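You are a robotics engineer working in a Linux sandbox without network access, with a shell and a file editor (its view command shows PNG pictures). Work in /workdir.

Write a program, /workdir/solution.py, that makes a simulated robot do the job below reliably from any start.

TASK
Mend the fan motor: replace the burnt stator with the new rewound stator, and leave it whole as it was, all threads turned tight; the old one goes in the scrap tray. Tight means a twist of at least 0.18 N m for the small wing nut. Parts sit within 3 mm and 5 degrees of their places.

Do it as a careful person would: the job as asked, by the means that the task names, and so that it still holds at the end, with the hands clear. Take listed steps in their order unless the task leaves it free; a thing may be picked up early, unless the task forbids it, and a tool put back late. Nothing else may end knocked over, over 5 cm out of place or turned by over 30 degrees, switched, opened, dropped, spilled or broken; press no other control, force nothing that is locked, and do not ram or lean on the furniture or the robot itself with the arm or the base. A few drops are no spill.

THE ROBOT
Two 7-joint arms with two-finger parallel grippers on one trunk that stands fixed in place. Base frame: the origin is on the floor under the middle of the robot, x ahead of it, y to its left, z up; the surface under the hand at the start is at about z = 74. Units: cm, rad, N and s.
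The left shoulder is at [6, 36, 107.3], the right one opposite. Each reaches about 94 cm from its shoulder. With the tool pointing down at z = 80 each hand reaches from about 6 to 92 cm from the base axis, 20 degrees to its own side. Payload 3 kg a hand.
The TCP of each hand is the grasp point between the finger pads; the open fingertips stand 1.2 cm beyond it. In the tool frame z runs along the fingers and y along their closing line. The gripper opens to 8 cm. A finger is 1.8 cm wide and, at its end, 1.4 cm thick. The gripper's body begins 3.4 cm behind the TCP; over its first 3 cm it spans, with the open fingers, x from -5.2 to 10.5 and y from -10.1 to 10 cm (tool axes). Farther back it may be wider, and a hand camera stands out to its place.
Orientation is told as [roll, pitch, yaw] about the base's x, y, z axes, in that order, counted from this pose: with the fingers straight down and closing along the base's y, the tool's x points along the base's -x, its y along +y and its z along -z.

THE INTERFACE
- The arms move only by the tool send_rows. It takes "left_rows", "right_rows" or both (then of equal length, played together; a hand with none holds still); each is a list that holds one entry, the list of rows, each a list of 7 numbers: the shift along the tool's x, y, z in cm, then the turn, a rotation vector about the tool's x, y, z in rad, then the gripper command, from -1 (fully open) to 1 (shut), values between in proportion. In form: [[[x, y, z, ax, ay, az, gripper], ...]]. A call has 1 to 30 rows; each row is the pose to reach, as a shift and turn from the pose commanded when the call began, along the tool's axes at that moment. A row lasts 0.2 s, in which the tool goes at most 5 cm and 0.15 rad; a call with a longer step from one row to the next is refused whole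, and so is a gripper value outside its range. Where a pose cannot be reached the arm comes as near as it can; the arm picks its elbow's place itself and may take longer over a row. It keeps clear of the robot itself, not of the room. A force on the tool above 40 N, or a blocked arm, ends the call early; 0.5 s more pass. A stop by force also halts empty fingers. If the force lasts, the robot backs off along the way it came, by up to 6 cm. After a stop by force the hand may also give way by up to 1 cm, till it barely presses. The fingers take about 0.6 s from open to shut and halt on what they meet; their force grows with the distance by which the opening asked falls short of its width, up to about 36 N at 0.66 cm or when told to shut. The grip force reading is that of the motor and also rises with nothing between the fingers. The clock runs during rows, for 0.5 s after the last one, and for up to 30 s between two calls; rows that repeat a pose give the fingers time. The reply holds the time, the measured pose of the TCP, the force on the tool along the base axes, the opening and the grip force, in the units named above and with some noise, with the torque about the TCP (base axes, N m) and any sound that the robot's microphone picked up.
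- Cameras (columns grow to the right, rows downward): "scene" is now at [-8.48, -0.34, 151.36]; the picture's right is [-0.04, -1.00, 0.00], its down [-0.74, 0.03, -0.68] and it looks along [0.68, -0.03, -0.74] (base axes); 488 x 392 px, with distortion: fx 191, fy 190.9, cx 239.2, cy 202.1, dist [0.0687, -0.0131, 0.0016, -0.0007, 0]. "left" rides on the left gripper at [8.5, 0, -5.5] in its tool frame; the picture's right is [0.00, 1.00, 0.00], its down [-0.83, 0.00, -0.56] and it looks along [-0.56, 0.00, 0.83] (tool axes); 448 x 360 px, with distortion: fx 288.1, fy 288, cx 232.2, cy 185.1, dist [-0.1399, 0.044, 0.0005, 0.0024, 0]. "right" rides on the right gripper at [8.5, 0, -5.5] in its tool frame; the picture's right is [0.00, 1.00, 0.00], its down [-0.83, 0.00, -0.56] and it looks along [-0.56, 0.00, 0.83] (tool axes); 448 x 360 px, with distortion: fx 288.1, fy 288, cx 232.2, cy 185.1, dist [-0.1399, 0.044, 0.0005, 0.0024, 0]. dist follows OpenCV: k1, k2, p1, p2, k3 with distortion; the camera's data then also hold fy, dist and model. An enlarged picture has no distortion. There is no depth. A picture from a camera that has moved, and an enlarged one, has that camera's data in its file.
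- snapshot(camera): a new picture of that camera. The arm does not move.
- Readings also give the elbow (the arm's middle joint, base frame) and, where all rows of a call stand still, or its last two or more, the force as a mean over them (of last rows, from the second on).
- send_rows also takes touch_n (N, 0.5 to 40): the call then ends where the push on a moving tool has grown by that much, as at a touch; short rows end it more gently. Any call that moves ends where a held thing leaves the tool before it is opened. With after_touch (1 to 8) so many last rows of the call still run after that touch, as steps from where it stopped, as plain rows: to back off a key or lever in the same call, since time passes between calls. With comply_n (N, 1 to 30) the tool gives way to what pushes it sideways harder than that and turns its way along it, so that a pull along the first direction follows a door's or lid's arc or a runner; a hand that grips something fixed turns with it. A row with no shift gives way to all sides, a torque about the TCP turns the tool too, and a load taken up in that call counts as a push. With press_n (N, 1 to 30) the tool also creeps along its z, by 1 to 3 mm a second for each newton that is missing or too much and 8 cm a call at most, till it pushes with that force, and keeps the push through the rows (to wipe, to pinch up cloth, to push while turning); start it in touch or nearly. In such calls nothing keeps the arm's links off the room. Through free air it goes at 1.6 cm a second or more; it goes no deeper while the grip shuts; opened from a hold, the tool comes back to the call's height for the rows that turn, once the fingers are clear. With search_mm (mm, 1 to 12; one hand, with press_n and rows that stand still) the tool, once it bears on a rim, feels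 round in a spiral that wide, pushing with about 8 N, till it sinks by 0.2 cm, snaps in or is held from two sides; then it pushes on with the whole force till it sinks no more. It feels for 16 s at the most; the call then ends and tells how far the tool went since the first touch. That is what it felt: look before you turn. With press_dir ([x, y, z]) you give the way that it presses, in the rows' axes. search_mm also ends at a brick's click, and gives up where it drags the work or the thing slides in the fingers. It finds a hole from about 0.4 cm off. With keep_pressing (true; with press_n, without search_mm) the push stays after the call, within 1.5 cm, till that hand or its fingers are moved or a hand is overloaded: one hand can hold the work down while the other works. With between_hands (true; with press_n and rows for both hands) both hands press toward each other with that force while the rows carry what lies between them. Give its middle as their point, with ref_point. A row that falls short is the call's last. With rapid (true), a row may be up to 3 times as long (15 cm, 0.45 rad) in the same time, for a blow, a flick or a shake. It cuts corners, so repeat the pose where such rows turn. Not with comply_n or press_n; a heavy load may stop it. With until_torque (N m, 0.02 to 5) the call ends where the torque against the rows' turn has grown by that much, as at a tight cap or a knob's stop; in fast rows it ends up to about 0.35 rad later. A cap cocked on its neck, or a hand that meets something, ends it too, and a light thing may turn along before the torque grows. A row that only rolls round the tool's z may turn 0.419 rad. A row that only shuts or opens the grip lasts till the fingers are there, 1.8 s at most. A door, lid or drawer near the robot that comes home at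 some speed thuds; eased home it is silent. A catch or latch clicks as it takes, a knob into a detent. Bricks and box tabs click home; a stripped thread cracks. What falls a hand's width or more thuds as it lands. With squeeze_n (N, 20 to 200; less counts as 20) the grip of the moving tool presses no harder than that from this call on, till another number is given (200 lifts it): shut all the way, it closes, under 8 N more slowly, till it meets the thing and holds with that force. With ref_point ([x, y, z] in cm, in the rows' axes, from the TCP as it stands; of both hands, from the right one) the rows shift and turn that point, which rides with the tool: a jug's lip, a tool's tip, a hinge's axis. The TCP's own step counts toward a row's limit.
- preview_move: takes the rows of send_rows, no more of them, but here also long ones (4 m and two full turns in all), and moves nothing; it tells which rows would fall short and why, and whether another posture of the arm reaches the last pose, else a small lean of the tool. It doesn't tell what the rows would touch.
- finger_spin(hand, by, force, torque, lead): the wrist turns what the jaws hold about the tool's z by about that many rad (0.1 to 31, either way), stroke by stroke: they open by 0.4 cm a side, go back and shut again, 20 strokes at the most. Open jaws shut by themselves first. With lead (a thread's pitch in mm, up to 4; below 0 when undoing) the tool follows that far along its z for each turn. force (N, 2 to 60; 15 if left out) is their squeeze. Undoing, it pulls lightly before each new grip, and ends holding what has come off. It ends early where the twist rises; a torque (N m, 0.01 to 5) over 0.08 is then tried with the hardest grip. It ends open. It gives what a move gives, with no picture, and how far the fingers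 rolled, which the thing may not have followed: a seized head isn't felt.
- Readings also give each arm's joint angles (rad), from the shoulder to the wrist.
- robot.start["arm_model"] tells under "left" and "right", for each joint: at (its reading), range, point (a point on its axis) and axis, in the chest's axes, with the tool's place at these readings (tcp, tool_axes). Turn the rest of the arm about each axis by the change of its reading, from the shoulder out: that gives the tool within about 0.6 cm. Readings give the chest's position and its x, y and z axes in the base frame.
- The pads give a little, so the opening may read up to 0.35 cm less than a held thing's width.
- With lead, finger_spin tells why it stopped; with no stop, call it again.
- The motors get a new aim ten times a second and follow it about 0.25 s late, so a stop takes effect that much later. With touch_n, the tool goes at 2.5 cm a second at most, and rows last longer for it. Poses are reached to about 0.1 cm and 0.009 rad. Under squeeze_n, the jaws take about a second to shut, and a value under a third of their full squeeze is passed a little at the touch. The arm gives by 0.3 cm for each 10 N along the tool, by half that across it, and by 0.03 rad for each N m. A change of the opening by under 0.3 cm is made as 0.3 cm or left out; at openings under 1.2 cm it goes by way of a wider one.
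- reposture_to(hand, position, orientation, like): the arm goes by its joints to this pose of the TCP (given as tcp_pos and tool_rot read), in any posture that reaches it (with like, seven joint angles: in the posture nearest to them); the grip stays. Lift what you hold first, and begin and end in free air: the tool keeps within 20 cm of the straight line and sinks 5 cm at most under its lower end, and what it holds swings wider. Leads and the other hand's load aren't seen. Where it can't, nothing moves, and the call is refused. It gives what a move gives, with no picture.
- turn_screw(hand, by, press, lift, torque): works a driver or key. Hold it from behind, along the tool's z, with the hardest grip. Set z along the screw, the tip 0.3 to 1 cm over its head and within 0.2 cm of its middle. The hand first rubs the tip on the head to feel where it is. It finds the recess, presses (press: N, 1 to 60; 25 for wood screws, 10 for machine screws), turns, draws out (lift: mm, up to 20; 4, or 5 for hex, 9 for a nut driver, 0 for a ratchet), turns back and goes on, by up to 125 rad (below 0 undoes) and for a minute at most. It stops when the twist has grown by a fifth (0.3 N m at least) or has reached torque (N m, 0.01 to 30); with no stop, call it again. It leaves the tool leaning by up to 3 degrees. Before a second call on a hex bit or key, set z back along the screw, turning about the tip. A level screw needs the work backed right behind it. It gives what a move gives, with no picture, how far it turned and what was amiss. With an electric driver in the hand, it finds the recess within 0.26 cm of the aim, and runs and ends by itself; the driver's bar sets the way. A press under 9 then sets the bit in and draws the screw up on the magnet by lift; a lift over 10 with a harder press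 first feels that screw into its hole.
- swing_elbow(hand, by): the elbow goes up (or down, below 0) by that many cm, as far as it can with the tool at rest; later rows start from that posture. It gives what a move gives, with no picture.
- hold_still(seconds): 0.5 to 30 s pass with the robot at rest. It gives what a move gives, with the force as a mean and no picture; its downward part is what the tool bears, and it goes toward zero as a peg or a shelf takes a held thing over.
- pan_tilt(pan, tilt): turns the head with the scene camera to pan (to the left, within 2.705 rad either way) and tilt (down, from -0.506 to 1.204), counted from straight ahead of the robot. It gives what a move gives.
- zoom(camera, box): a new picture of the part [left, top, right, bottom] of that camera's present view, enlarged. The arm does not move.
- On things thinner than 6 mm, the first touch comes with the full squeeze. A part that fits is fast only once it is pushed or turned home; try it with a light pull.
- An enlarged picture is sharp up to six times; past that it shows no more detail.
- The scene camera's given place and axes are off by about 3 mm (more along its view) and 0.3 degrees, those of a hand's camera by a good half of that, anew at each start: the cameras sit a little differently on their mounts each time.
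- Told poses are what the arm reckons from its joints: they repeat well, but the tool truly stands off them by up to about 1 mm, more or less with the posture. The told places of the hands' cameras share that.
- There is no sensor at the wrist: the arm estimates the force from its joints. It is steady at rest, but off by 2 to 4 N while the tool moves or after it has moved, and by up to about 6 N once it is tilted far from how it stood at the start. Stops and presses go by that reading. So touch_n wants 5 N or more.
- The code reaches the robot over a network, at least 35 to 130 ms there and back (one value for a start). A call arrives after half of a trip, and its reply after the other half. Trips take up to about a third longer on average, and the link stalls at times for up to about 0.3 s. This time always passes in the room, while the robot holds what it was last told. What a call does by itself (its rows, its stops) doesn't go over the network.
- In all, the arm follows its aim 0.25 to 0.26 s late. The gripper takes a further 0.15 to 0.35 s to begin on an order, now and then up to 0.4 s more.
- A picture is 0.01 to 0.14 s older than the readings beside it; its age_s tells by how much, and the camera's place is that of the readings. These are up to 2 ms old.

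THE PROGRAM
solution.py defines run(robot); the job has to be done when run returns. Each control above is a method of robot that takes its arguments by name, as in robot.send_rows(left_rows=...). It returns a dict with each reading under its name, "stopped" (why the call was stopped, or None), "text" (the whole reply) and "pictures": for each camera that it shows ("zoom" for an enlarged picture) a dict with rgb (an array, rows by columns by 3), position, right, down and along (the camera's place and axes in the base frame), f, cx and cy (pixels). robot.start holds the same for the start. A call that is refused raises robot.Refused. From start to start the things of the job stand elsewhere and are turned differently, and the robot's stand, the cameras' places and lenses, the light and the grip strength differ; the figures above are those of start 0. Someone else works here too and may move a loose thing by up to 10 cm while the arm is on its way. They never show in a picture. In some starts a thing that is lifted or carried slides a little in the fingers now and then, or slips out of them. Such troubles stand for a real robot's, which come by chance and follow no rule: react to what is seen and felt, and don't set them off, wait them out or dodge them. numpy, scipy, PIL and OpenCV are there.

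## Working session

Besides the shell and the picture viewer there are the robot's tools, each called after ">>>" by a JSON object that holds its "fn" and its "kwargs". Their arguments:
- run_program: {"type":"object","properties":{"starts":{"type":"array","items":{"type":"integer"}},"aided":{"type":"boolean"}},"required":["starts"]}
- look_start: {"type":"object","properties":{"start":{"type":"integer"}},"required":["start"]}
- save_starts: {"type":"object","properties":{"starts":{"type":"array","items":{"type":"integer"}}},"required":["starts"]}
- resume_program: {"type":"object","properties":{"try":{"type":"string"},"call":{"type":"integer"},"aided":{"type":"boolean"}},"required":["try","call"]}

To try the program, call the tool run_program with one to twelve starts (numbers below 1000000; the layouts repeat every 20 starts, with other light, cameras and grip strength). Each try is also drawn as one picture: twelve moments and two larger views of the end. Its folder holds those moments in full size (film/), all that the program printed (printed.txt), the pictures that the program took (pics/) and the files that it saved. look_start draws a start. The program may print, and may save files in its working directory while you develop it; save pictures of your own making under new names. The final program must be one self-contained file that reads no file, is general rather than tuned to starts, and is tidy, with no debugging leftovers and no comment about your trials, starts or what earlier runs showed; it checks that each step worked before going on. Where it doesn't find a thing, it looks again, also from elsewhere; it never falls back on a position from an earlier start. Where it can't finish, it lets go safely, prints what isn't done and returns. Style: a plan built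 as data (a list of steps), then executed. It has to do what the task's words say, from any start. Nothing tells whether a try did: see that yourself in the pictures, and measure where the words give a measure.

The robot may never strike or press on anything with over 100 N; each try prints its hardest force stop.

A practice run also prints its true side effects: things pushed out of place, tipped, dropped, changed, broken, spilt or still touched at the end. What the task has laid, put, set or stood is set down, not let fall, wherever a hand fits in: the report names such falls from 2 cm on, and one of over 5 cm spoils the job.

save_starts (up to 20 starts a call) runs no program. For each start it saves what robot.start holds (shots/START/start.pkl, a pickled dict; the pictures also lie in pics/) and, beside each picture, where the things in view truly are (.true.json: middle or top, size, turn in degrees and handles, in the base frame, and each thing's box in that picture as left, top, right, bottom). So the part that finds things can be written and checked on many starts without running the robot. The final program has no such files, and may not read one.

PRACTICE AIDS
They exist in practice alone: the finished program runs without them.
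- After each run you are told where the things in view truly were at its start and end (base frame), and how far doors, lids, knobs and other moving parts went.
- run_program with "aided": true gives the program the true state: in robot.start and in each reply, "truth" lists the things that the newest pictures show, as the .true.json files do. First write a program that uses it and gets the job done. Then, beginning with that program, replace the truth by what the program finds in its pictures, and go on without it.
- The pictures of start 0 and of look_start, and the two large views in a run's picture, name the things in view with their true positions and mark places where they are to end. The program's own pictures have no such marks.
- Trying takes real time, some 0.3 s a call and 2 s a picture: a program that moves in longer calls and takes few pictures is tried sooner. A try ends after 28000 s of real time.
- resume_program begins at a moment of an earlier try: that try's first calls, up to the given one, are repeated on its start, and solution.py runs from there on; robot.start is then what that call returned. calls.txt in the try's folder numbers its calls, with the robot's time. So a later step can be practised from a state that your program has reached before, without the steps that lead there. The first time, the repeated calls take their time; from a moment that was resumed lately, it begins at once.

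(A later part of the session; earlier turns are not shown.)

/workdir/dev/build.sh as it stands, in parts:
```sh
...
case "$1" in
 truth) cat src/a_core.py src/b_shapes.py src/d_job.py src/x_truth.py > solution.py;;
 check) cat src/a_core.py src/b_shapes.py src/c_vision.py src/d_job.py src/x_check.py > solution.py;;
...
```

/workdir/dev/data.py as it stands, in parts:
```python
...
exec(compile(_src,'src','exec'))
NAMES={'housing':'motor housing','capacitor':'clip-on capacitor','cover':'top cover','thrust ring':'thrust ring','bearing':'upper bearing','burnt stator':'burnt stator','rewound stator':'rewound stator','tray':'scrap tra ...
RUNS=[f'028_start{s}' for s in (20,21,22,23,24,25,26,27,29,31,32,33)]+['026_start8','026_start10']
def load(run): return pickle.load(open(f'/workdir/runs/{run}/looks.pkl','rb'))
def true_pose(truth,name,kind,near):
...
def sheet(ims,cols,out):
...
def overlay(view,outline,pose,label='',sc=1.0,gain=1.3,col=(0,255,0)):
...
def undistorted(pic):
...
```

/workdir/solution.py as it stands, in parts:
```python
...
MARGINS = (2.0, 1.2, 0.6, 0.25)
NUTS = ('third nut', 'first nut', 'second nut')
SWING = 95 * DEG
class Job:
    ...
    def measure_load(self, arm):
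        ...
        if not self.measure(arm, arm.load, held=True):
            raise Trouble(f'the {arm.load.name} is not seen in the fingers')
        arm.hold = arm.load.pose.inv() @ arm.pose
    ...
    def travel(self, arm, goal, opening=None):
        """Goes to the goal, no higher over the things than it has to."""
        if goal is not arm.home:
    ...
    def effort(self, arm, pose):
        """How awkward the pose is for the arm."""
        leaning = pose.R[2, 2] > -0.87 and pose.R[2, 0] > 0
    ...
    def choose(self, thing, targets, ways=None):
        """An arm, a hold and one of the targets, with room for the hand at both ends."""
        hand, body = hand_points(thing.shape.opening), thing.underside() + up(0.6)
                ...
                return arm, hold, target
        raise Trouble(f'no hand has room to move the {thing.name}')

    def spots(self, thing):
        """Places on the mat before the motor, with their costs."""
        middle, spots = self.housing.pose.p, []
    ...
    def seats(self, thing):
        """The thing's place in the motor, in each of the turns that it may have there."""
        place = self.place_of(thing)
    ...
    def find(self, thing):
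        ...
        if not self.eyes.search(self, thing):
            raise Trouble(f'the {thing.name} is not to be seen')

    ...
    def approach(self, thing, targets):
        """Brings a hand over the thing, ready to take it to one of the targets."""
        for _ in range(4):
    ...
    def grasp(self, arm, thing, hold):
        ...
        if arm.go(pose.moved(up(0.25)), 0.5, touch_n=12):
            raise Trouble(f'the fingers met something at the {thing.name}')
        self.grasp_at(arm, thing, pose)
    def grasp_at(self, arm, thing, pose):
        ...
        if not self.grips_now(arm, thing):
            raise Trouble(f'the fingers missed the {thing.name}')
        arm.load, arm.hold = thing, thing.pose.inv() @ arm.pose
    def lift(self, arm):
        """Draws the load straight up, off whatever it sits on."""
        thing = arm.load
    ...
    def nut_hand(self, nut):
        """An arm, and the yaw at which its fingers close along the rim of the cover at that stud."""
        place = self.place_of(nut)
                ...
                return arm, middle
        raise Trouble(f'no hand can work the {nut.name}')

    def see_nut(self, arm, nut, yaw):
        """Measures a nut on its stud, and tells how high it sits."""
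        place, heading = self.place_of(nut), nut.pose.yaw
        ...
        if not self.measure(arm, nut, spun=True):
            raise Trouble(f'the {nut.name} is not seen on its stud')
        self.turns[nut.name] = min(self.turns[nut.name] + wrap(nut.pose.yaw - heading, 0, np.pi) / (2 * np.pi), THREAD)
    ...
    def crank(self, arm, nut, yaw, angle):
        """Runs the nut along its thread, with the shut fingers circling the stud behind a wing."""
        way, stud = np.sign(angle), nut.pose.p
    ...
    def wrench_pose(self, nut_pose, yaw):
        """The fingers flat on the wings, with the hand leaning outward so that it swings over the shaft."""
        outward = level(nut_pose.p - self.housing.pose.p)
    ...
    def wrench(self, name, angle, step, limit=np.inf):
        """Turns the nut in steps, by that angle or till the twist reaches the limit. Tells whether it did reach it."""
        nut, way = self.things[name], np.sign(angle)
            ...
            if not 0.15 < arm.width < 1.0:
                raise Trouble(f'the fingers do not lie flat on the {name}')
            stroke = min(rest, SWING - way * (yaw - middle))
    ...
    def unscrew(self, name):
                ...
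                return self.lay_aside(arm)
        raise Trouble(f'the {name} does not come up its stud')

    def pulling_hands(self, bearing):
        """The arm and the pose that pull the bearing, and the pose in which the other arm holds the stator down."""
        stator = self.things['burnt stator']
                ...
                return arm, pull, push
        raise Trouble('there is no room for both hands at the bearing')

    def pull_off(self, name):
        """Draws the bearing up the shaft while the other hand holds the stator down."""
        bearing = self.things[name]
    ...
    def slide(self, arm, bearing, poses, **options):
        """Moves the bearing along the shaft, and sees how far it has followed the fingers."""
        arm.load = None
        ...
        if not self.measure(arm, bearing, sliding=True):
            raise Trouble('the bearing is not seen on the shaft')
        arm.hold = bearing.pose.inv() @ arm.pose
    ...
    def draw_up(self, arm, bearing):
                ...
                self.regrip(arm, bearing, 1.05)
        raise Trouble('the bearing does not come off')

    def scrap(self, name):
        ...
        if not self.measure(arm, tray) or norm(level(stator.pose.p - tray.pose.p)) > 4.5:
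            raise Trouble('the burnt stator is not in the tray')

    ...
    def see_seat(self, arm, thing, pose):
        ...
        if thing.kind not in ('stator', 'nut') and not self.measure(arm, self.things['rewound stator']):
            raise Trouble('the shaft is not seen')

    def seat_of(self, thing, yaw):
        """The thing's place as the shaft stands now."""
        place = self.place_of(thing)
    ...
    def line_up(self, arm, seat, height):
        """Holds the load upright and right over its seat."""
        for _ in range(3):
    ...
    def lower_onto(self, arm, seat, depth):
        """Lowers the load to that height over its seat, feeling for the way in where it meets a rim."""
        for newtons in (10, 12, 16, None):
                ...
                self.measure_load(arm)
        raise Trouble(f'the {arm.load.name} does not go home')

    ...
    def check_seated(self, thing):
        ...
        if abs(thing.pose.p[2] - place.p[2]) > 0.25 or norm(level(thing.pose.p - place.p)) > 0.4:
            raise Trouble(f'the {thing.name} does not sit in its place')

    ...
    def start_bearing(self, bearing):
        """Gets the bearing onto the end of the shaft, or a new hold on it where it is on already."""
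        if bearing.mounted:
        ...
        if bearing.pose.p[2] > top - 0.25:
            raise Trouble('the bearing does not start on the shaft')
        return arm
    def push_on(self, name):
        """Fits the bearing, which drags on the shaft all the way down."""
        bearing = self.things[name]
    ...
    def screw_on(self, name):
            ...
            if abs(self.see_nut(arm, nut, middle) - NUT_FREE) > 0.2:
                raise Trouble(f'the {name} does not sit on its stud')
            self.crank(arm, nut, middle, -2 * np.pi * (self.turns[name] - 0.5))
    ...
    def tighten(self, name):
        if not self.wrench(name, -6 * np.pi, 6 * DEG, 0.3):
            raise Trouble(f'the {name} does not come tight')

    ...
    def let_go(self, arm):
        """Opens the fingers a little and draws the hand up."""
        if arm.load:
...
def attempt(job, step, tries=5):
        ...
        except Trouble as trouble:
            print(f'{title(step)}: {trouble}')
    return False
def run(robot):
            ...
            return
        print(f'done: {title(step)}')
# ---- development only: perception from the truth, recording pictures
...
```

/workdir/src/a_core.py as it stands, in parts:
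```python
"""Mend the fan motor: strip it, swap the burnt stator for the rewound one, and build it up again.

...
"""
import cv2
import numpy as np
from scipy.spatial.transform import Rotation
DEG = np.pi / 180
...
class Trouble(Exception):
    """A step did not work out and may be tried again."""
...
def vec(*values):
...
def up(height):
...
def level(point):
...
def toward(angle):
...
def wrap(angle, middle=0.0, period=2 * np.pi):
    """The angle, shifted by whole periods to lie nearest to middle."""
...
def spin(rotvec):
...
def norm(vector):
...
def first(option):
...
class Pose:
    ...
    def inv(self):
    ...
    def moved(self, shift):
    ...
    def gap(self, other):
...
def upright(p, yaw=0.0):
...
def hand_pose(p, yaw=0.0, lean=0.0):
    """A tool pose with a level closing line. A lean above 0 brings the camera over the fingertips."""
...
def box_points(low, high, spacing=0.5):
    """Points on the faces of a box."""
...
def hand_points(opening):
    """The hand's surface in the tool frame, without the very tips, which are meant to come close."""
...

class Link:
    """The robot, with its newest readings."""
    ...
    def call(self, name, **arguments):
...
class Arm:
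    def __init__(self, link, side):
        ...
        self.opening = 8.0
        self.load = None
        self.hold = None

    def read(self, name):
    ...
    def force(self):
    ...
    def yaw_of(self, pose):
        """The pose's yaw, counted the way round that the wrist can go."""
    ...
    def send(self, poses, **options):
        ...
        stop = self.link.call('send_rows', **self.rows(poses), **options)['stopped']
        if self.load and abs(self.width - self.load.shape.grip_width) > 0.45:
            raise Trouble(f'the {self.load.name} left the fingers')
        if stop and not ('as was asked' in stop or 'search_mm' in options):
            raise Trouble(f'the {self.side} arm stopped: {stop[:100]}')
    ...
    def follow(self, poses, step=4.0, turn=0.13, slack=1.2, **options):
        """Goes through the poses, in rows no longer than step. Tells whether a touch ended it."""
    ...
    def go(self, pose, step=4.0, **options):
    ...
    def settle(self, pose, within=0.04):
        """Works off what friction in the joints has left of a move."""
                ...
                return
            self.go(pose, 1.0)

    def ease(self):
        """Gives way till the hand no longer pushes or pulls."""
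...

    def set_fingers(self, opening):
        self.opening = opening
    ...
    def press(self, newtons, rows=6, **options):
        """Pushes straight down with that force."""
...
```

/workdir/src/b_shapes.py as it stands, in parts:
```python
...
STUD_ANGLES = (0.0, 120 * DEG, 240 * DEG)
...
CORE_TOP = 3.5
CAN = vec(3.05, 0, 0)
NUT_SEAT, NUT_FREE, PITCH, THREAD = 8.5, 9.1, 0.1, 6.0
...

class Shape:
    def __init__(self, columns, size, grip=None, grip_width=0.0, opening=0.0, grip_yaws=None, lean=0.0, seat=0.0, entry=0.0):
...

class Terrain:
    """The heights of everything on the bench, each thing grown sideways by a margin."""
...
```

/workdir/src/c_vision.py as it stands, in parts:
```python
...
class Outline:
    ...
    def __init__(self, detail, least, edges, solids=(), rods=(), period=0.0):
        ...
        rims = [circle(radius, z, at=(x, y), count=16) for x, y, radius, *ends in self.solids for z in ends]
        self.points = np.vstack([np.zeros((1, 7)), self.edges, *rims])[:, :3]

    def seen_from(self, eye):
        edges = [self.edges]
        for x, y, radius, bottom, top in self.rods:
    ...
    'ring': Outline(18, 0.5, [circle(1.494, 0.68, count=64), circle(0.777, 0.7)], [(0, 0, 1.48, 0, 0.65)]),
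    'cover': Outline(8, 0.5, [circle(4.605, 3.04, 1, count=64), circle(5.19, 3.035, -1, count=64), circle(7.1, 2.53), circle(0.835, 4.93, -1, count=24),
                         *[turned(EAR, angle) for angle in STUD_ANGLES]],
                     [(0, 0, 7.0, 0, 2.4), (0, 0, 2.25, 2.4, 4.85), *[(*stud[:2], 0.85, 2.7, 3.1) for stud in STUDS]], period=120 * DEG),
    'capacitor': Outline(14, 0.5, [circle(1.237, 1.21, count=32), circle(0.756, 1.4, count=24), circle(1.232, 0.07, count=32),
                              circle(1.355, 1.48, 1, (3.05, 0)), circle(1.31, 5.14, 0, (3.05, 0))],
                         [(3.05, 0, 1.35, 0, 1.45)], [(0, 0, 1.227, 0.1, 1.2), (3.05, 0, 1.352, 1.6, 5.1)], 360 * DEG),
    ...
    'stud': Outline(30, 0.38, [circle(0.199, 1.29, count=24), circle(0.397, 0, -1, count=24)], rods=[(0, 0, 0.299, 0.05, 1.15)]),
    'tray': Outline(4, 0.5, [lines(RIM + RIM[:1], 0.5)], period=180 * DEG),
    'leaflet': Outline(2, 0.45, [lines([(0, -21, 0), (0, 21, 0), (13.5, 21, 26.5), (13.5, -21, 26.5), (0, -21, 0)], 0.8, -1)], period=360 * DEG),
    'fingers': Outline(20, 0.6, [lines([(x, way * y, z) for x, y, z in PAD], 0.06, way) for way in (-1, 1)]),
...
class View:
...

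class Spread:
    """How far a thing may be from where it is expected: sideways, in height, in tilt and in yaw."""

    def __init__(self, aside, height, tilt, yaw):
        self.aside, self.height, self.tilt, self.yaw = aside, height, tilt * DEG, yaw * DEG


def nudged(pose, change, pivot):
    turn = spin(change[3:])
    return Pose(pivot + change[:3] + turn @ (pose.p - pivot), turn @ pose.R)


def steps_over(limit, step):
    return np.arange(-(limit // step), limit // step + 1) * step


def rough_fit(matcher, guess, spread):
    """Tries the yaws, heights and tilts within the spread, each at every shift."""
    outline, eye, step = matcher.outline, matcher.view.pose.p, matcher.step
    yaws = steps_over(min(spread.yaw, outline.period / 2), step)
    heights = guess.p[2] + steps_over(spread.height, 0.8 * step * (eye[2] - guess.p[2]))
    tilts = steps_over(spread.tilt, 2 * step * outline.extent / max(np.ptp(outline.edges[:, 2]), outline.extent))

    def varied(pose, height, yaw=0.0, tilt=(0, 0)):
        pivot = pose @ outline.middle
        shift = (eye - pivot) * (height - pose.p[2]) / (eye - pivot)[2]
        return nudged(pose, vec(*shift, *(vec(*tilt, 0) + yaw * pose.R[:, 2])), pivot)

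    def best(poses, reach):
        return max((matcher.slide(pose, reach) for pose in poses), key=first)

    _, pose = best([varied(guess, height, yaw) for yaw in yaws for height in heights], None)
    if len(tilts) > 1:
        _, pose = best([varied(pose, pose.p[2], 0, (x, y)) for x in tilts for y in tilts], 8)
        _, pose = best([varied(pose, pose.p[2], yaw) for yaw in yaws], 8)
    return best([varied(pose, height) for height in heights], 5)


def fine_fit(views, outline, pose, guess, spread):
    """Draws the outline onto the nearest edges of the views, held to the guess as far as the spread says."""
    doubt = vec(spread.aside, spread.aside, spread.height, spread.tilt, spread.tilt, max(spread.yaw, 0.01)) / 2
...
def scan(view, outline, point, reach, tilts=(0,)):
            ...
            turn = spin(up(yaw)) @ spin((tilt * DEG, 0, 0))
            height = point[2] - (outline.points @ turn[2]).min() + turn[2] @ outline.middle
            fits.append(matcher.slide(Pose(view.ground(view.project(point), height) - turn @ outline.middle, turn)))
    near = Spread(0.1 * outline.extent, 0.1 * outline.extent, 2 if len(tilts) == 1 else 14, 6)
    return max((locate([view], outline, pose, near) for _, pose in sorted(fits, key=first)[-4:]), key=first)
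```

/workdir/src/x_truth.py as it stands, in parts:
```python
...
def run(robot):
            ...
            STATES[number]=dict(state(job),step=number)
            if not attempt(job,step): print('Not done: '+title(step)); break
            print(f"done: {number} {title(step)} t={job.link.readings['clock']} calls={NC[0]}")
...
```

View /tmp/a.png

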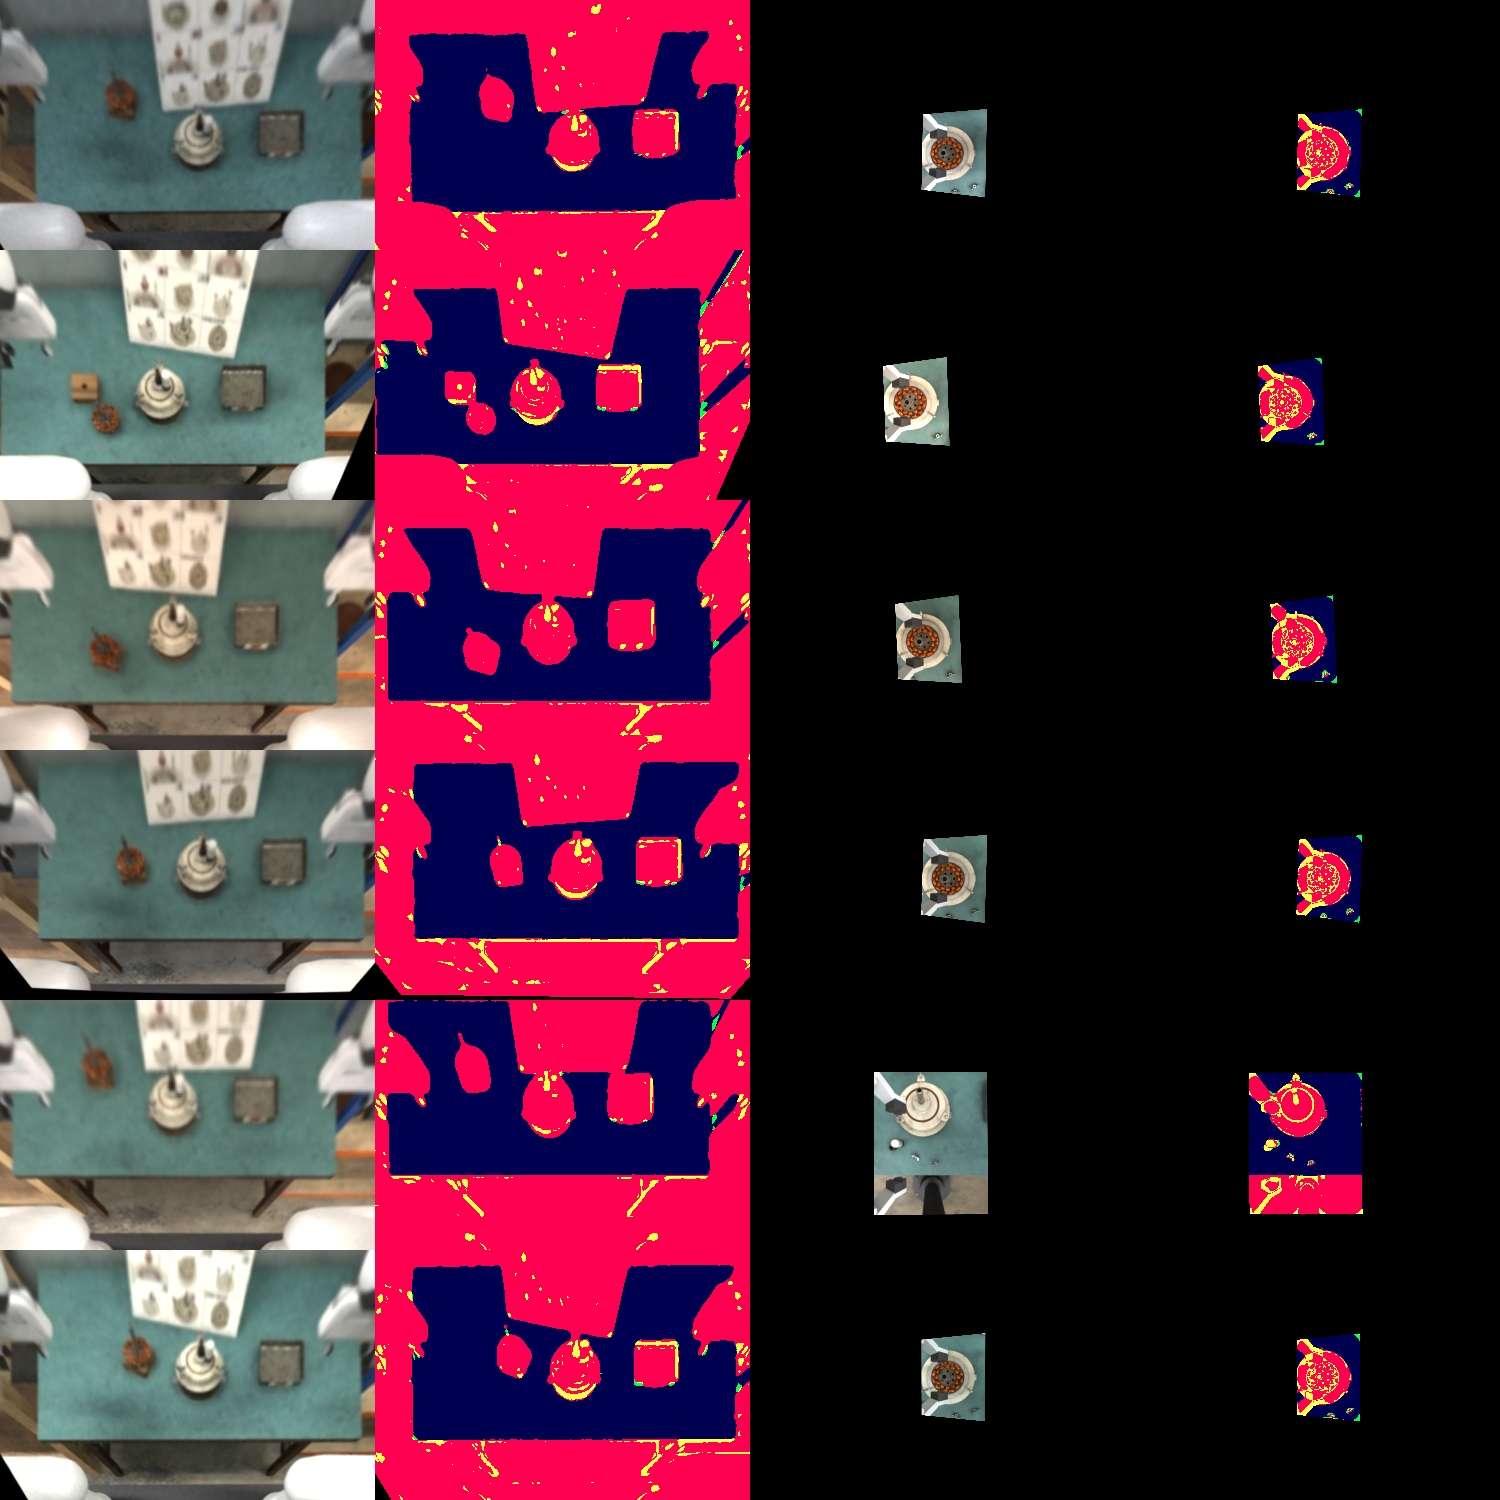

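```bash
cd /workdir; cat >> src/c_vision.py <<'E'


GRID = 0.4
AREA = np.stack(np.meshgrid(np.arange(10, 110, GRID), np.arange(-75, 75, GRID), [0], indexing='ij'), -1)[:, :, 0]


def bare_mat(view, table):
    """Which cells of the area are in the picture, and which of them show the mat's green."""
    pixels = view.project(AREA + up(table))
    shown = ((pixels > 1) & (pixels < view.size - 2)).all(-1)
    smooth = cv2.GaussianBlur(view.rgb, (0, 0), GRID / 3 * view.scale(view.ground(view.size / 2, table)))
    colours = np.log(cv2.remap(smooth, pixels.astype(np.float32), None, cv2.INTER_LINEAR) + 12)
    green = colours[..., 1] - colours[..., 0]
    return shown, shown & (green > 0.55 * np.percentile(green[shown], 85))


def depth_within(mask):
    return cv2.distanceTransform(np.pad(mask, 1).astype(np.uint8), cv2.DIST_L2, 5)[1:-1, 1:-1] * GRID


def bench_of(mat):
    """For each cell, how far it lies within the outline of the mat."""
    wide = cv2.morphologyEx(mat.astype(np.uint8), cv2.MORPH_OPEN, np.ones((15, 15)))
    contours = cv2.findContours(wide, cv2.RETR_EXTERNAL, cv2.CHAIN_APPROX_SIMPLE)[0]
    if not contours:
        raise Trouble('the bench is not seen')
    return depth_within(cv2.fillConvexPoly(0 * wide, cv2.convexHull(max(contours, key=cv2.contourArea)), 1))


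def blobs(mask, thickness, spacing):
    """Points that cover the parts of the mask which are that thick, the thickest first."""
    depth, points = depth_within(mask), []
    while depth.max() >= thickness / 2:
        points.append(AREA[np.unravel_index(depth.argmax(), depth.shape)])
        depth[norm(AREA - points[-1]) < spacing + depth.max() / 2] = 0
    return points


class Camera:
    def __init__(self, link, name, arm=None):
        self.link, self.name, self.arm = link, name, arm
        self.lens = link.robot.start['pictures'][name]
        pose = camera_pose(self.lens)
        self.mount = self.carrier.inv() @ pose
        self.offset = pose.R.T @ (pose.p - self.carrier.p)

    @property
    def carrier(self):
        return self.arm.pose if self.arm else Pose()

    def look(self, points, others=()):
        """An enlarged picture that just holds the points."""
        lens = self.lens
        size, focal = vec(*lens['rgb'].shape[1::-1]), vec(lens['f'], lens.get('fy', lens['f']))
        local = (self.carrier @ self.mount).inv() @ points
        rays = np.clip(local[:, :2] / np.maximum(local[:, 2:], 0.5), -0.65 * size / focal, 0.65 * size / focal)
        bent = cv2.projectPoints(np.insert(rays, 2, 1, axis=1), np.zeros(3), np.zeros(3), np.eye(3), vec(*lens.get('dist', [0] * 5)))[0]
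        pixels = np.clip(bent[:, 0] * focal + (lens['cx'], lens['cy']), 0, size)
        half = size / 2 * np.clip((np.ptp(pixels, axis=0) / size).max(), 1 / 6, 1)
        middle = np.clip((pixels.min(0) + pixels.max(0)) / 2, half, size - half)
        box = [float(x) for x in (*(middle - half), *(middle + half))]
        screens = [(thing.pose, OUTLINES[thing.kind].solids) for thing in others if thing.kind in OUTLINES]
        if self.arm:
            screens.append((self.arm.pose, finger_solids(self.arm.width)))
        view = View(self.link.call('zoom', camera=self.name, box=box)['pictures']['zoom'], screens)
        view.pose.p = self.carrier.p + view.pose.R @ self.offset
        return view

    def frame(self, outline, pose, spread, others):
        corners = box_points((-1, -1, -1), (1, 1, 1), 9) * (vec(spread.aside, spread.aside, spread.height) * 0.7 + 0.2)
        return self.look(np.vstack([pose @ outline.edges[::3, :3] + corner for corner in corners]), others)

    def calibrate(self):
        """Learns where the camera truly sits, from the look of its own open fingers."""
        outline, spread = OUTLINES['fingers'], Spread(0.7, 0.7, 0.01, 0)
        view = self.frame(outline, self.arm.pose, spread, ())
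        view.screens = ()
        score, pose = locate([view], outline, self.arm.pose, spread)
        if score < outline.least:
            raise Trouble(f'the {self.name} camera does not see its fingers')
        self.offset = view.pose.R.T @ (view.pose.p - pose.p)

    def measure(self, kind, guess, spread, others):
        """The pose of such a thing near the guess, or None."""
        outline = OUTLINES[kind]
        view = self.frame(outline, guess, spread, others)
        if kind == 'stator':
            spread = Spread(spread.aside, spread.height, spread.tilt / DEG, 30)
        score, pose = locate([view], outline, guess, spread)
        if kind == 'stator':
            pose = pose @ upright(up(0), -(guess.inv() @ pose).yaw)
        return pose if score > outline.least else None

    def spot(self, kind, point, reach, tilts, others):
        """The pose of such a thing that rests near the point, or None."""
        outline = OUTLINES[kind]
        span = outline.extent + reach
        view = self.look(point + box_points((-span, -span, 0), (span, span, min(outline.extent, 2)), 99), others)
        score, pose = scan(view, outline, point, reach, tilts)
        return pose if score > outline.least else None
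E
cat > /tmp/s2.py <<'E'
exec(open('/workdir/dev/data.py').read())
import time
ims=[]
for r in RUNS:
    D=load(r); L=D['looks']; wide=View(undistorted(L[4]['pic'])); near=View(L[5]['pic']); TR=L[4]['truth']+D['start']['truth']
    shown,mat=bare_mat(wide,74.); bench=bench_of(mat); P=[p+up(74) for p in blobs((bench>1)&~mat,8,7)]
    out=f'{r} n={len(P)} '
    for name,kind,view,z,reach,pts in (('cover','cover',near,5.2,5,P[:4]),('tray','tray',near,0,5,P[:5]),('leaflet','leaflet',wide,0,20,P[:1]),('rewound stator','stator',near,1,4,P[:6])):
        t0=time.time(); T,t=true_pose(TR,name,kind,Pose()); R=[]
        for p in pts:
            q=view.ground(view.project(p),74+z); R.append(scan(view,OUTLINES[kind],q,reach))
        R.sort(key=first); s,Q=R[-1]; O=OUTLINES[kind]
        out+=f'| {kind} {s:.2f}/{R[-2][0] if len(R)>1 else 0:.2f} {np.round(Q.p-T.p,1)} {wrap(Q.yaw-T.yaw,0,O.period)/DEG:.0f} {time.time()-t0:.1f}s '
        if kind=='leaflet' and len(ims)<8: ims+=[overlay(view,O,T,'truth',2)[200:600,250:750],overlay(view,O,Q,'fit',2)[200:600,250:750]]
    print(out)
sheet(ims,4,'/tmp/a.png')
E
python3 /tmp/s2.py
```

```text
028_start20 n=10 | cover 0.50/0.23 [1.  0.5 0.1] -2 1.1s | tray 0.75/0.44 [1.2 0.4 0.1] 0 0.7s | leaflet 0.89/0.00 [0.6 1.  1.6] 0 0.5s | stator 0.64/0.33 [ 1.8  1.1 -0.9] -0 1.5s 
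028_start21 n=9 | cover 0.52/0.24 [-0.2 -0.2 -0.2] 2 1.9s | tray 0.77/0.43 [-2.1  0.9 -0.4] -0 0.6s | leaflet 0.86/0.00 [-0.7  0.   1.1] -2 0.2s | stator 0.40/0.37 [  9.2 -21.3   1. ] 7 1.5s 
028_start22 n=9 | cover 0.50/0.26 [-0.5 -0.1 -0. ] 0 1.2s | tray 0.75/0.50 [ 0.  -0.2 -0.2] -0 0.7s | leaflet 0.77/0.00 [-1.2  0.   1.3] -1 0.4s | stator 0.68/0.37 [ 0.1  0.5 -0.9] 1 1.2s Traceback (most recent call last):
  File "/tmp/s2.py", line 13, in <module>
    out+=f'| {kind} {s:.2f}/{R[-2][0] if len(R)>1 else 0:.2f} {np.round(Q.p-T.p,1)} {wrap(Q.yaw-T.yaw,0,O.period)/DEG:.0f} {time.time()-t0:.1f}s '
                                                                            ^^^
AttributeError: 'NoneType' object has no attribute 'p'
```

View /tmp/a.png

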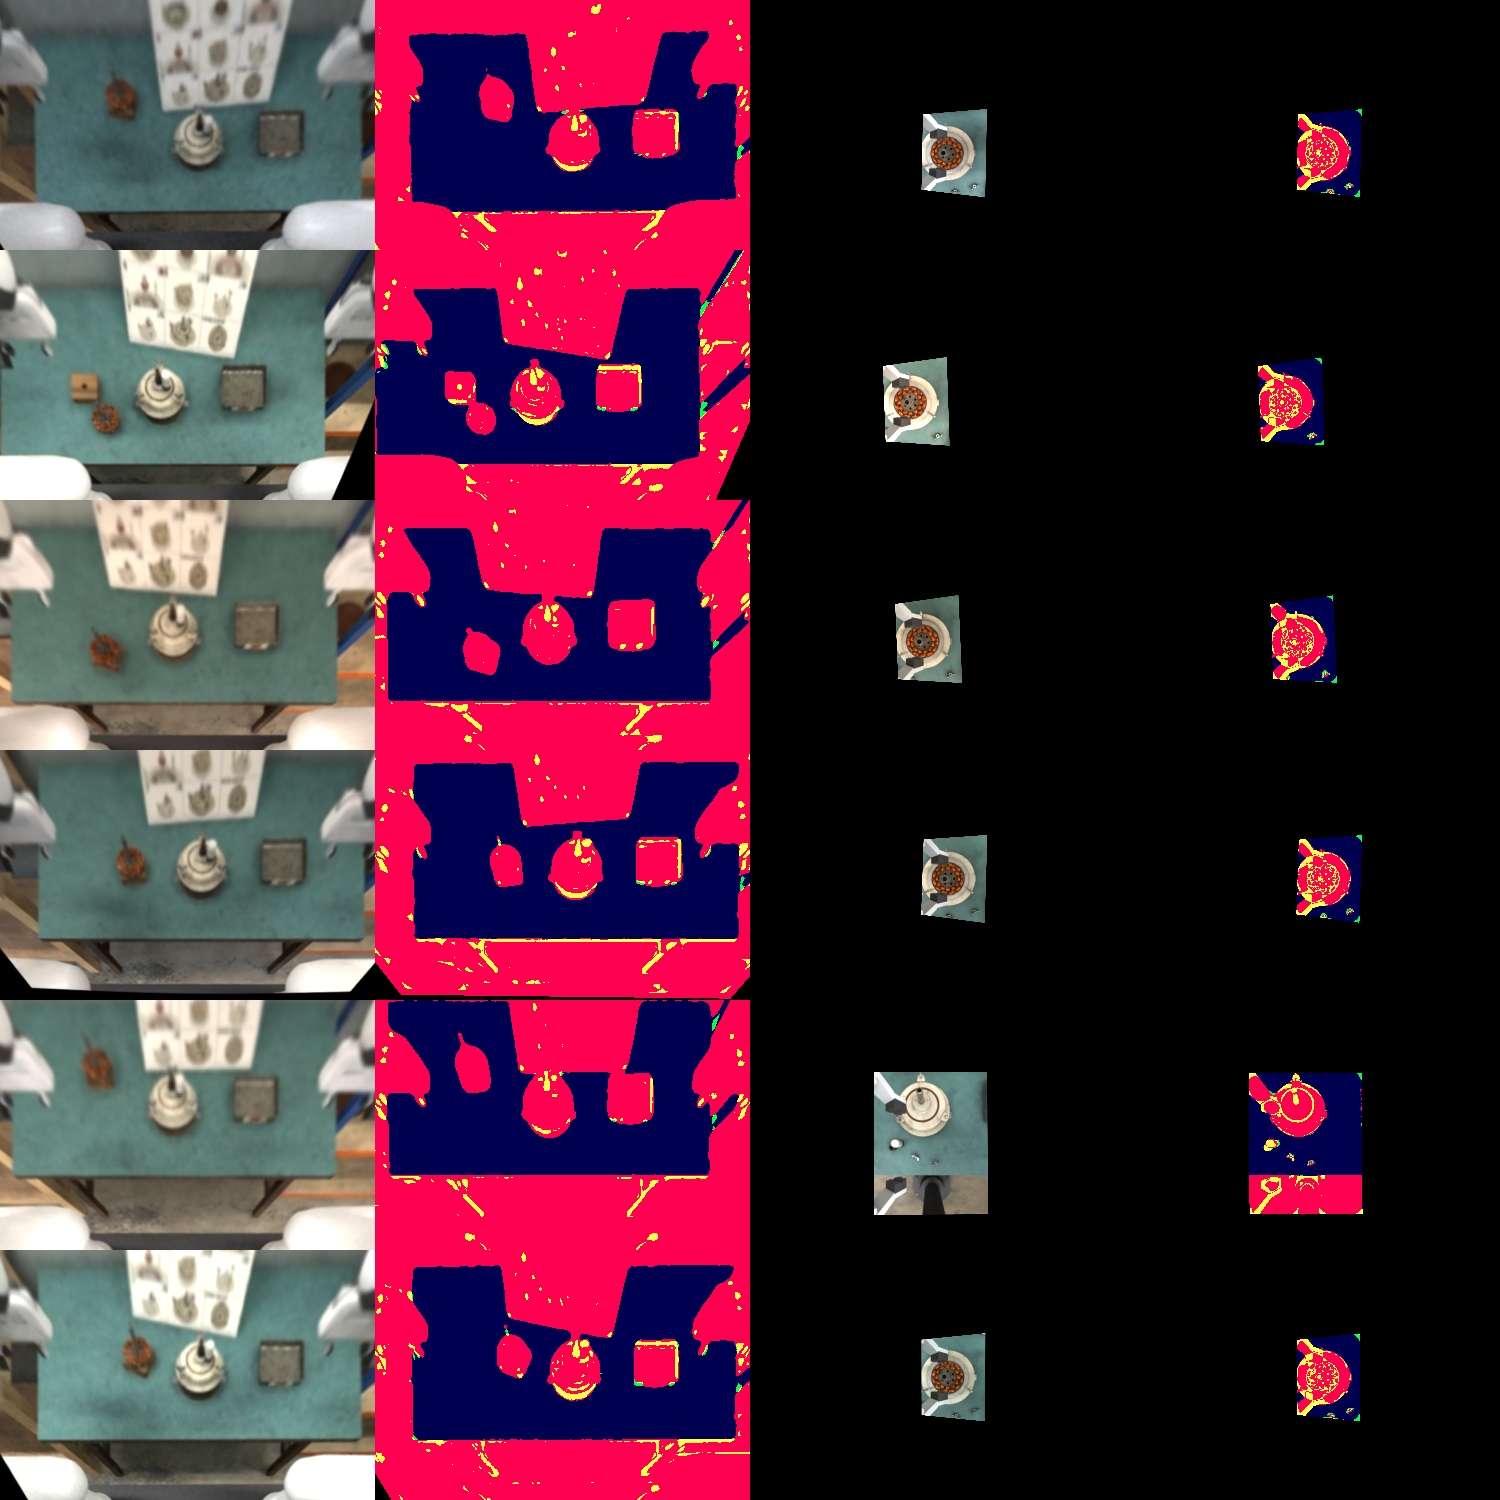

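```bash
cd /workdir; sed -i 's/t0=time.time(); T,t=true_pose(TR,name,kind,Pose()); R=\[\]/t0=time.time(); T,t=true_pose(TR+[x for l in L[5:60] for x in l["truth"]][:60],name,kind,Pose()); R=[]\n        if T is None: continue/' /tmp/s2.py; python3 /tmp/s2.py 2>&1 | cut -c1-260
```

```text
028_start20 n=10 | cover 0.50/0.23 [1.  0.5 0.1] -2 1.2s | tray 0.75/0.44 [1.2 0.4 0.1] 0 0.7s | leaflet 0.89/0.00 [0.6 1.  1.6] 0 0.5s | stator 0.64/0.33 [ 1.8  1.1 -0.9] -0 1.4s 
028_start21 n=9 | cover 0.52/0.24 [-0.2 -0.2 -0.2] 2 1.5s | tray 0.77/0.43 [-2.1  0.9 -0.4] -0 0.6s | leaflet 0.86/0.00 [-0.7  0.   1.1] -2 0.5s | stator 0.40/0.37 [  9.2 -21.3   1. ] 7 1.2s 
028_start22 n=9 | cover 0.50/0.26 [-0.5 -0.1 -0. ] 0 1.1s | tray 0.75/0.50 [ 0.  -0.2 -0.2] -0 0.6s | leaflet 0.77/0.00 [-1.2  0.   1.3] -1 0.3s | stator 0.68/0.37 [ 0.1  0.5 -0.9] 1 0.9s 
028_start23 n=9 | cover 0.49/0.22 [-0.  -0.6 -0. ] 2 0.8s | tray 0.72/0.60 [-2.2  0.8 -0.1] -1 0.6s | leaflet 0.80/0.00 [-1.  -0.5  1.4] 2 0.4s | stator 0.36/0.34 [ -0.6 -27.3  -0.8] 7 1.0s 
028_start24 n=11 | cover 0.48/0.28 [-0.   0.1 -0.2] 5 1.4s | tray 0.74/0.56 [ 0.3  0.1 -0.1] 0 0.9s | leaflet 0.80/0.00 [0.3 0.4 0.4] -2 0.5s | stator 0.53/0.31 [ 0.9  0.4 -0.9] -0 1.0s 
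028_start25 n=9 | cover 0.47/0.26 [-0.5 -0.  -0.2] 2 1.2s | tray 0.75/0.54 [-0.4  0.1 -0.3] 0 0.7s | leaflet 0.87/0.00 [-1.1  0.3  0.7] -2 0.5s | stator 0.69/0.33 [-0.1  0.1 -0.8] -1 1.1s 
028_start26 n=11 | cover 0.51/0.24 [ 0.7 -0.4  0.2] -2 1.1s | tray 0.79/0.59 [ 0.3 -0.7  0.5] -1 0.7s | leaflet 0.89/0.00 [-0.1 -0.5  2. ] 2 0.4s | stator 0.35/0.30 [ 10.6 -20.3   1. ] -17 1.6s 
028_start27 n=9 | cover 0.51/0.23 [ 0.7  0.1 -0.1] -1 1.2s | tray 0.73/0.59 [-1.7  0.   0. ] -0 0.7s | leaflet 0.84/0.00 [-0.3  0.2  1.5] -2 0.4s | stator 0.30/0.28 [  9.  -19.7  -0.8] 22 1.3s 
028_start29 n=10 | cover 0.49/0.21 [1.1 0.1 0. ] 2 1.4s | tray 0.75/0.58 [ 0.9 -0.  -0. ] -0 0.9s | leaflet 0.83/0.00 [0.6 0.4 1.4] -3 0.4s | stator 0.39/0.28 [  3.8 -22.7  -0.9] -10 1.1s 
028_start31 n=13 | cover 0.49/0.22 [ 0.8  0.3 -0. ] -2 1.2s | tray 0.72/0.58 [-1.4  0.1  0.1] -0 0.6s | leaflet 0.85/0.00 [-0.   0.2  1.6] 3 0.3s | stator 0.36/0.27 [ -3.2 -16.6   0.9] -30 1.3s 
028_start32 n=11 | cover 0.53/0.23 [-0.1 -0.4 -0.2] 1 1.2s | tray 0.77/0.61 [-0.  -0.2 -0.2] -0 0.6s | leaflet 0.90/0.00 [ 0.1 -0.5  0.3] 2 0.4s | stator 0.34/0.33 [ 34.5 -33.4   1.1] 22 1.3s 
028_start33 n=11 | cover 0.51/0.21 [ 0.7 -0.1  0.1] -2 1.3s | tray 0.77/0.52 [ 0.7 -0.4  0.2] -1 0.7s | leaflet 0.87/0.00 [-0.2  0.   1.9] 1 0.4s | stator 0.70/0.33 [ 1.3  0.3 -0.9] -1 1.1s 
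026_start8 n=10 | cover 0.51/0.20 [0.4 0.3 0.2] -3 1.5s | tray 0.73/0.45 [ 0.8  0.  -0.2] -1 0.6s | leaflet 0.86/0.00 [-0.7  0.1  2.1] -1 0.6s | stator 0.39/0.38 [ -1.7 -15.9   1. ] 22 1.5s 
026_start10 n=9 | cover 0.44/0.23 [ 0.4 -0.1 -0.1] 17 1.0s | tray 0.72/0.58 [-1.6 -0.1 -0.3] -1 0.7s | leaflet 0.35/0.00 [-17.1   2.   -0.1] -180 0.4s | stator 0.49/0.36 [ 1.1  0.1 -0.9] -3 1.1s 
```

```bash
cd /workdir; cp src/d_job.py /tmp/d_job_truth.py; python3 - <<'E'
s=open('src/c_vision.py').read()
s=s.replace('''        self.points = np.vstack([np.zeros((1, 7)), self.edges, *rims])[:, :3]
''','''        self.points = np.vstack([np.zeros((1, 7)), self.edges, *rims])[:, :3]
        x, y, radius, bottom, top = self.solids.T
        self.bulk = np.average([x, y, (bottom + top) / 2], 1, radius ** 2 * (top - bottom)) if len(x) else self.middle
''')
s=s.replace('''            height = point[2] - (outline.points @ turn[2]).min() + turn[2] @ outline.middle
            fits.append(matcher.slide(Pose(view.ground(view.project(point), height) - turn @ outline.middle, turn)))
''','''            height = point[2] - (outline.points @ turn[2]).min() + turn[2] @ outline.bulk
            fits.append(matcher.slide(Pose(view.ground(view.project(point), height) - turn @ outline.bulk, turn)))
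''')
s=s.replace("2 if len(tilts) == 1 else 14, 6)","14 if outline.extent < 10 else 2, 6)")
s=s.replace("'cover': Outline(8, 0.5,","'cover': Outline(8, 0.42,").replace("'tray': Outline(4, 0.5,","'tray': Outline(4, 0.65,").replace("'leaflet': Outline(2, 0.45,","'leaflet': Outline(2, 0.6,")
a=s.index('    def measure(self, kind')
s=s[:a]+'''    def measure(self, kind, guess, spread, others):
        """The pose of such a thing near the guess, or None."""
        outline = OUTLINES[kind]
        view = self.frame(outline, guess, spread, others)
        if kind == 'stator':
            spread = Spread(spread.aside, spread.height, spread.tilt / DEG, 30)
        score, pose = locate([view], outline, guess, spread)
        if kind == 'stator':
            pose = pose @ upright(up(0), -(guess.inv() @ pose).yaw)
        return levelled(kind, pose) if score > outline.least else None

    def spot(self, kind, point, reach, tilts, others):
        """The pose of such a thing that rests near the point, or None."""
        outline = OUTLINES[kind]
        span = outline.extent + reach
        view = self.look(point + box_points((-span, -span, 0), (span, span, outline.points[:, 2].max()), 99), others)
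        score, pose = scan(view, outline, point, reach, tilts)
        return levelled(kind, pose) if score > outline.least else None
'''
s=s.replace('''GRID = 0.4
''','''def levelled(kind, pose):
    """Takes out a tilt that is too small to be told from such a thing's outline."""
    if kind in ('stator', 'cover') or pose.tilt > 6 * DEG:
        return pose
    middle = OUTLINES[kind].middle
    return upright(pose @ middle, pose.yaw) @ Pose(-middle)


GRID = 0.4
''')
open('src/c_vision.py','w').write(s)

s=open('src/b_shapes.py').read()
a=s.index('class Shape'); b=s.index('class Terrain')
s=s[:a]+'''class Spread:
    """How far a thing may be from where it is expected: sideways, in height, in tilt and in yaw."""

    def __init__(self, aside, height, tilt, yaw):
        self.aside, self.height, self.tilt, self.yaw = aside, height, tilt * DEG, yaw * DEG


ROUGH, RESTING, DRIFTED = Spread(2.5, 2.0, 4, 15), Spread(1.0, 0.3, 3, 12), Spread(2.0, 0.2, 1, 15)
HELD, SLIPPED, SLIDING, SPUN = Spread(0.6, 0.7, 8, 8), Spread(1.2, 1.2, 35, 25), Spread(0.4, 2.0, 3, 0), Spread(0.4, 0.7, 1, 90)


@dataclass
class Shape:
    """The room a kind of thing takes, how it is held, and where it goes in the motor."""
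    columns: list             # upright cylinders: x, y, radius, top
    grip: tuple = None        # the TCP's place on it
    grip_width: float = 0.0
    opening: float = 0.0      # of the fingers as they come down
    grip_yaws: tuple = None   # None where any will do
    lean: float = 0.0         # of the hand
    seat: float = 0.0         # its height in the motor
    entry: float = 0.0        # the height at which it comes free
    rests: tuple = (0,)       # tilts in degrees at which it may lie
    waist: tuple = None       # where it is taken when it has fallen over


def studs(radius, top):
    return [(*(STUD_RADIUS * toward(angle))[:2], radius, top) for angle in STUD_ANGLES]


SHAPES = {
    'housing': Shape([(0, 0, 9.0, 5.2), (0, 0, 6.9, 6.6), (0, 11, 2.2, 2.5), (0, -11, 2.2, 2.5), *studs(0.3, STUD_TOP)]),
    'stator': Shape([(0, 0, 5.2, CORE_TOP), (0, 0, 0.75, SHAFT_TOP)], (0, 0, 10.2), 1.5, 4.0, seat=3.0, entry=6.8,
                    rests=(0, 18, 115), waist=(0, 0, 9.5)),
    'bearing': Shape([(0, 0, 1.75, 1.1)], (0, 0, 1.58), 3.4, 5.2, lean=LEAN, seat=7.2, entry=14.7),
    'ring': Shape([(0, 0, 1.5, 0.7)], (0, 0, 1.58), 2.9, 4.8, lean=LEAN, seat=8.3, entry=14.7),
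    'cover': Shape([(0, 0, 7.2, 3.5), (0, 0, 2.3, 5.0), *studs(1.0, 3.3)], (0, 0, 4.95), 4.55, 6.5, lean=LEAN, seat=5.2, entry=11.2),
    'capacitor': Shape([(0, 0, 1.2, 1.3), (CAN, 0, 1.45, 5.2)], (CAN, 0, 3.4), 2.7, 4.6, (0.0,), seat=10.2, entry=14.7,
                       rests=(0, 90, -90, 180), waist=(CAN, 0, 3.8)),
    'nut': Shape([(0, 0, 1.7, 1.8)], (0, 0, 2.0), 3.3, 4.6, (90 * DEG, -90 * DEG), seat=NUT_SEAT, entry=STUD_TOP,
                 rests=(0, 92, 118, 180), waist=(0, 0, 1.2)),
    'tray': Shape([(0, 0, 8, 0.4), *[(x, y, 2.0, 3.0) for x in np.arange(-6, 7, 2) for y in np.arange(-6.5, 7, 1.85) if max(abs(x), abs(y)) > 5.9]]),
    'leaflet': Shape([(x + 1.5, y, 1.5, min(2 * x + 1.5, 26.5)) for x in np.arange(0, 18, 1.5) for y in range(-20, 21, 2)]),
    'block': Shape([(0, 0, 7.8, 2.6)]),
    'lump': Shape([(0, 0, 3.5, 2.6)]),
}


class Thing:
    def __init__(self, name, kind, pose, mounted=False):
        self.name, self.kind, self.shape = name, kind, SHAPES[kind]
        self.pose, self.spread, self.mounted = pose, ROUGH, mounted

    def underside(self):
        """Points all over the thing's footprint, in its own frame."""
        turn = np.array([toward(a) for a in np.arange(0, 2 * np.pi, 0.15)])
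        return np.vstack([(x, y, 0) + r * turn for x, y, radius, _ in self.shape.columns for r in np.arange(radius, 0, -0.6)])


'''+s[b:]
s=s.replace("CAN = vec(3.05, 0, 0)","CAN = 3.05")
open('src/b_shapes.py','w').write(s)

s=open('src/c_vision.py').read()
a=s.index('class Spread'); b=s.index('def nudged')
s=s[:a]+s[b:]
s=s.replace("(3.05, 0","(CAN, 0")
open('src/c_vision.py','w').write(s)

s=open('src/a_core.py').read()
s=s.replace("import cv2\n","from dataclasses import dataclass\n\nimport cv2\n")
s=s.replace("        self.load = None\n        self.hold = None\n","        self.load, self.hold, self.load_width = None, None, 0.0\n")
s=s.replace('''        if self.load and abs(self.width - self.load.shape.grip_width) > 0.45:
            raise Trouble(f'the {self.load.name} left the fingers')
''','''        if self.load and abs(self.width - self.load_width) > 0.45:
            self.load_width = self.width
            raise Trouble(f'the {self.load.name} slipped in the fingers')
''')
s=s.replace('''                return
            self.go(pose, 1.0)
''','''                return
            if self.go(pose, 1.0, touch_n=10):
                raise Trouble(f'the {self.side} hand met something')
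''')
s=s.replace('''    def set_fingers(''','''    def take(self, thing):
        self.load, self.hold, self.load_width = thing, thing.pose.inv() @ self.pose, self.width

    def set_fingers(''')
open('src/a_core.py','w').write(s)
E
cat > src/d_job.py <<'E'
# ---------------------------------------------------------------- the bench

MARGINS = (2.0, 1.2, 0.6, 0.25)
STATIONS = ((0, 0), None, (-8, 20), (-8, -20), (14, 8), (-14, 0))


class Bench:
    """Knows where the things are, and moves the hands among them."""

    def __init__(self, robot):
        self.link = Link(robot)
        self.arms = [Arm(self.link, 'left'), Arm(self.link, 'right')]
        self.eyes = {arm: Camera(self.link, arm.side, arm) for arm in self.arms}
        self.head = Camera(self.link, 'scene')
        self.table = 74.0
        self.room = None    # for each cell of AREA, its distance from the bench's edge
        self.things = {}
        self.places = {}    # where the parts belong, in the housing's frame

    # ---- where things are

    @property
    def housing(self):
        return self.things['housing']

    def add(self, name, kind, pose, mounted=False):
        self.things[name] = Thing(name, kind, pose, mounted)
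        return self.things[name]

    def others(self, thing):
        for arm in self.arms:
            if arm.load:
                arm.load.pose = arm.pose @ arm.hold.inv()
        return [other for other in self.things.values() if other is not thing]

    def terrain(self, margin, without=(), floor=-1.0):
        loads = [arm.load for arm in self.arms]
        return Terrain([t for t in self.things.values() if t not in without and t not in loads], self.table + floor, margin)

    def place_of(self, thing):
        return self.housing.pose @ self.places[thing.name]

    def measure(self, arm, thing, spread=None):
        """Measures the thing with that hand's camera. Tells whether it is seen."""
        others = self.others(thing)
        pose = self.eyes[arm].measure(thing.kind, thing.pose, spread or thing.spread, others)
        if pose:
            thing.pose, thing.spread = pose, RESTING
        return bool(pose)

    def see_load(self, arm):
        """Measures how the thing sits in the fingers. Tells whether it is seen."""
        seen = self.measure(arm, arm.load, HELD) or self.measure(arm, arm.load, SLIPPED)
        arm.take(arm.load)
        return seen

    def check_load(self, arm):
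        if not self.see_load(arm):
            raise Trouble(f'the {arm.load.name} is not seen in the fingers')

    def see_motor(self, arm, spread=DRIFTED):
        """Measures the motor, which may creep in its cradle, by its cover or else by its housing."""
        part = self.things['cover'] if self.things['cover'].mounted else self.housing
        pose = self.eyes[arm].measure(part.kind, self.place_of(part), spread, self.others(part))
        if not pose:
            raise Trouble('the motor is not seen')
        shift = upright(level(pose.p) + up(self.table), pose.yaw) @ self.housing.pose.inv()
        for thing in self.things.values():
            if thing.mounted:
                thing.pose = shift @ thing.pose

    # ---- searching

    def look_over(self, point, height):
        """Brings a free hand's camera over the point, or as near as it gets. Tells the arm."""
        for arm in sorted(self.arms, key=lambda arm: norm(arm.shoulder - point)):
            x, y = np.clip(point[0], 36, 70), np.clip(point[1] * arm.sign + 4, -12, 50) * arm.sign
            pose = hand_pose((x, y, self.table + height), arm.sign * 90 * DEG, 40 * DEG)
            if not arm.load and self.reaches(arm, [pose]):
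                self.travel(arm, pose, 8)
                return arm
        raise Trouble('no hand can look there')

    def oddities(self, camera, known):
        """The camera's view of the bench, and the cells that show neither the mat nor a known thing."""
        view = camera.look(AREA[::20, ::20].reshape(-1, 3) + up(self.table))
        shown, mat = bare_mat(view, self.table)
        if self.room is None:
            self.room = bench_of(mat)
        odd = shown & ~mat & (self.room > 1.5)
        screens = [(t.pose, [(x, y, radius, -2, top) for x, y, radius, top in t.shape.columns]) for t in known]
        for pose, solids in screens + view.screens:
            odd[odd] = ~hidden(pose.inv() @ (AREA[odd] + up(self.table)), pose.inv() @ view.pose.p, solids + vec(0, 0, 0.6, 0, 0.4))
        return view, odd

    def sightings(self, camera, thing, support):
        """Poses in which the camera sees such a thing: on the mat, in its place, on the motor or in the tray."""
        others, extent = self.others(thing), OUTLINES[thing.kind].extent
        reach = 0.6 * extent + 1.5
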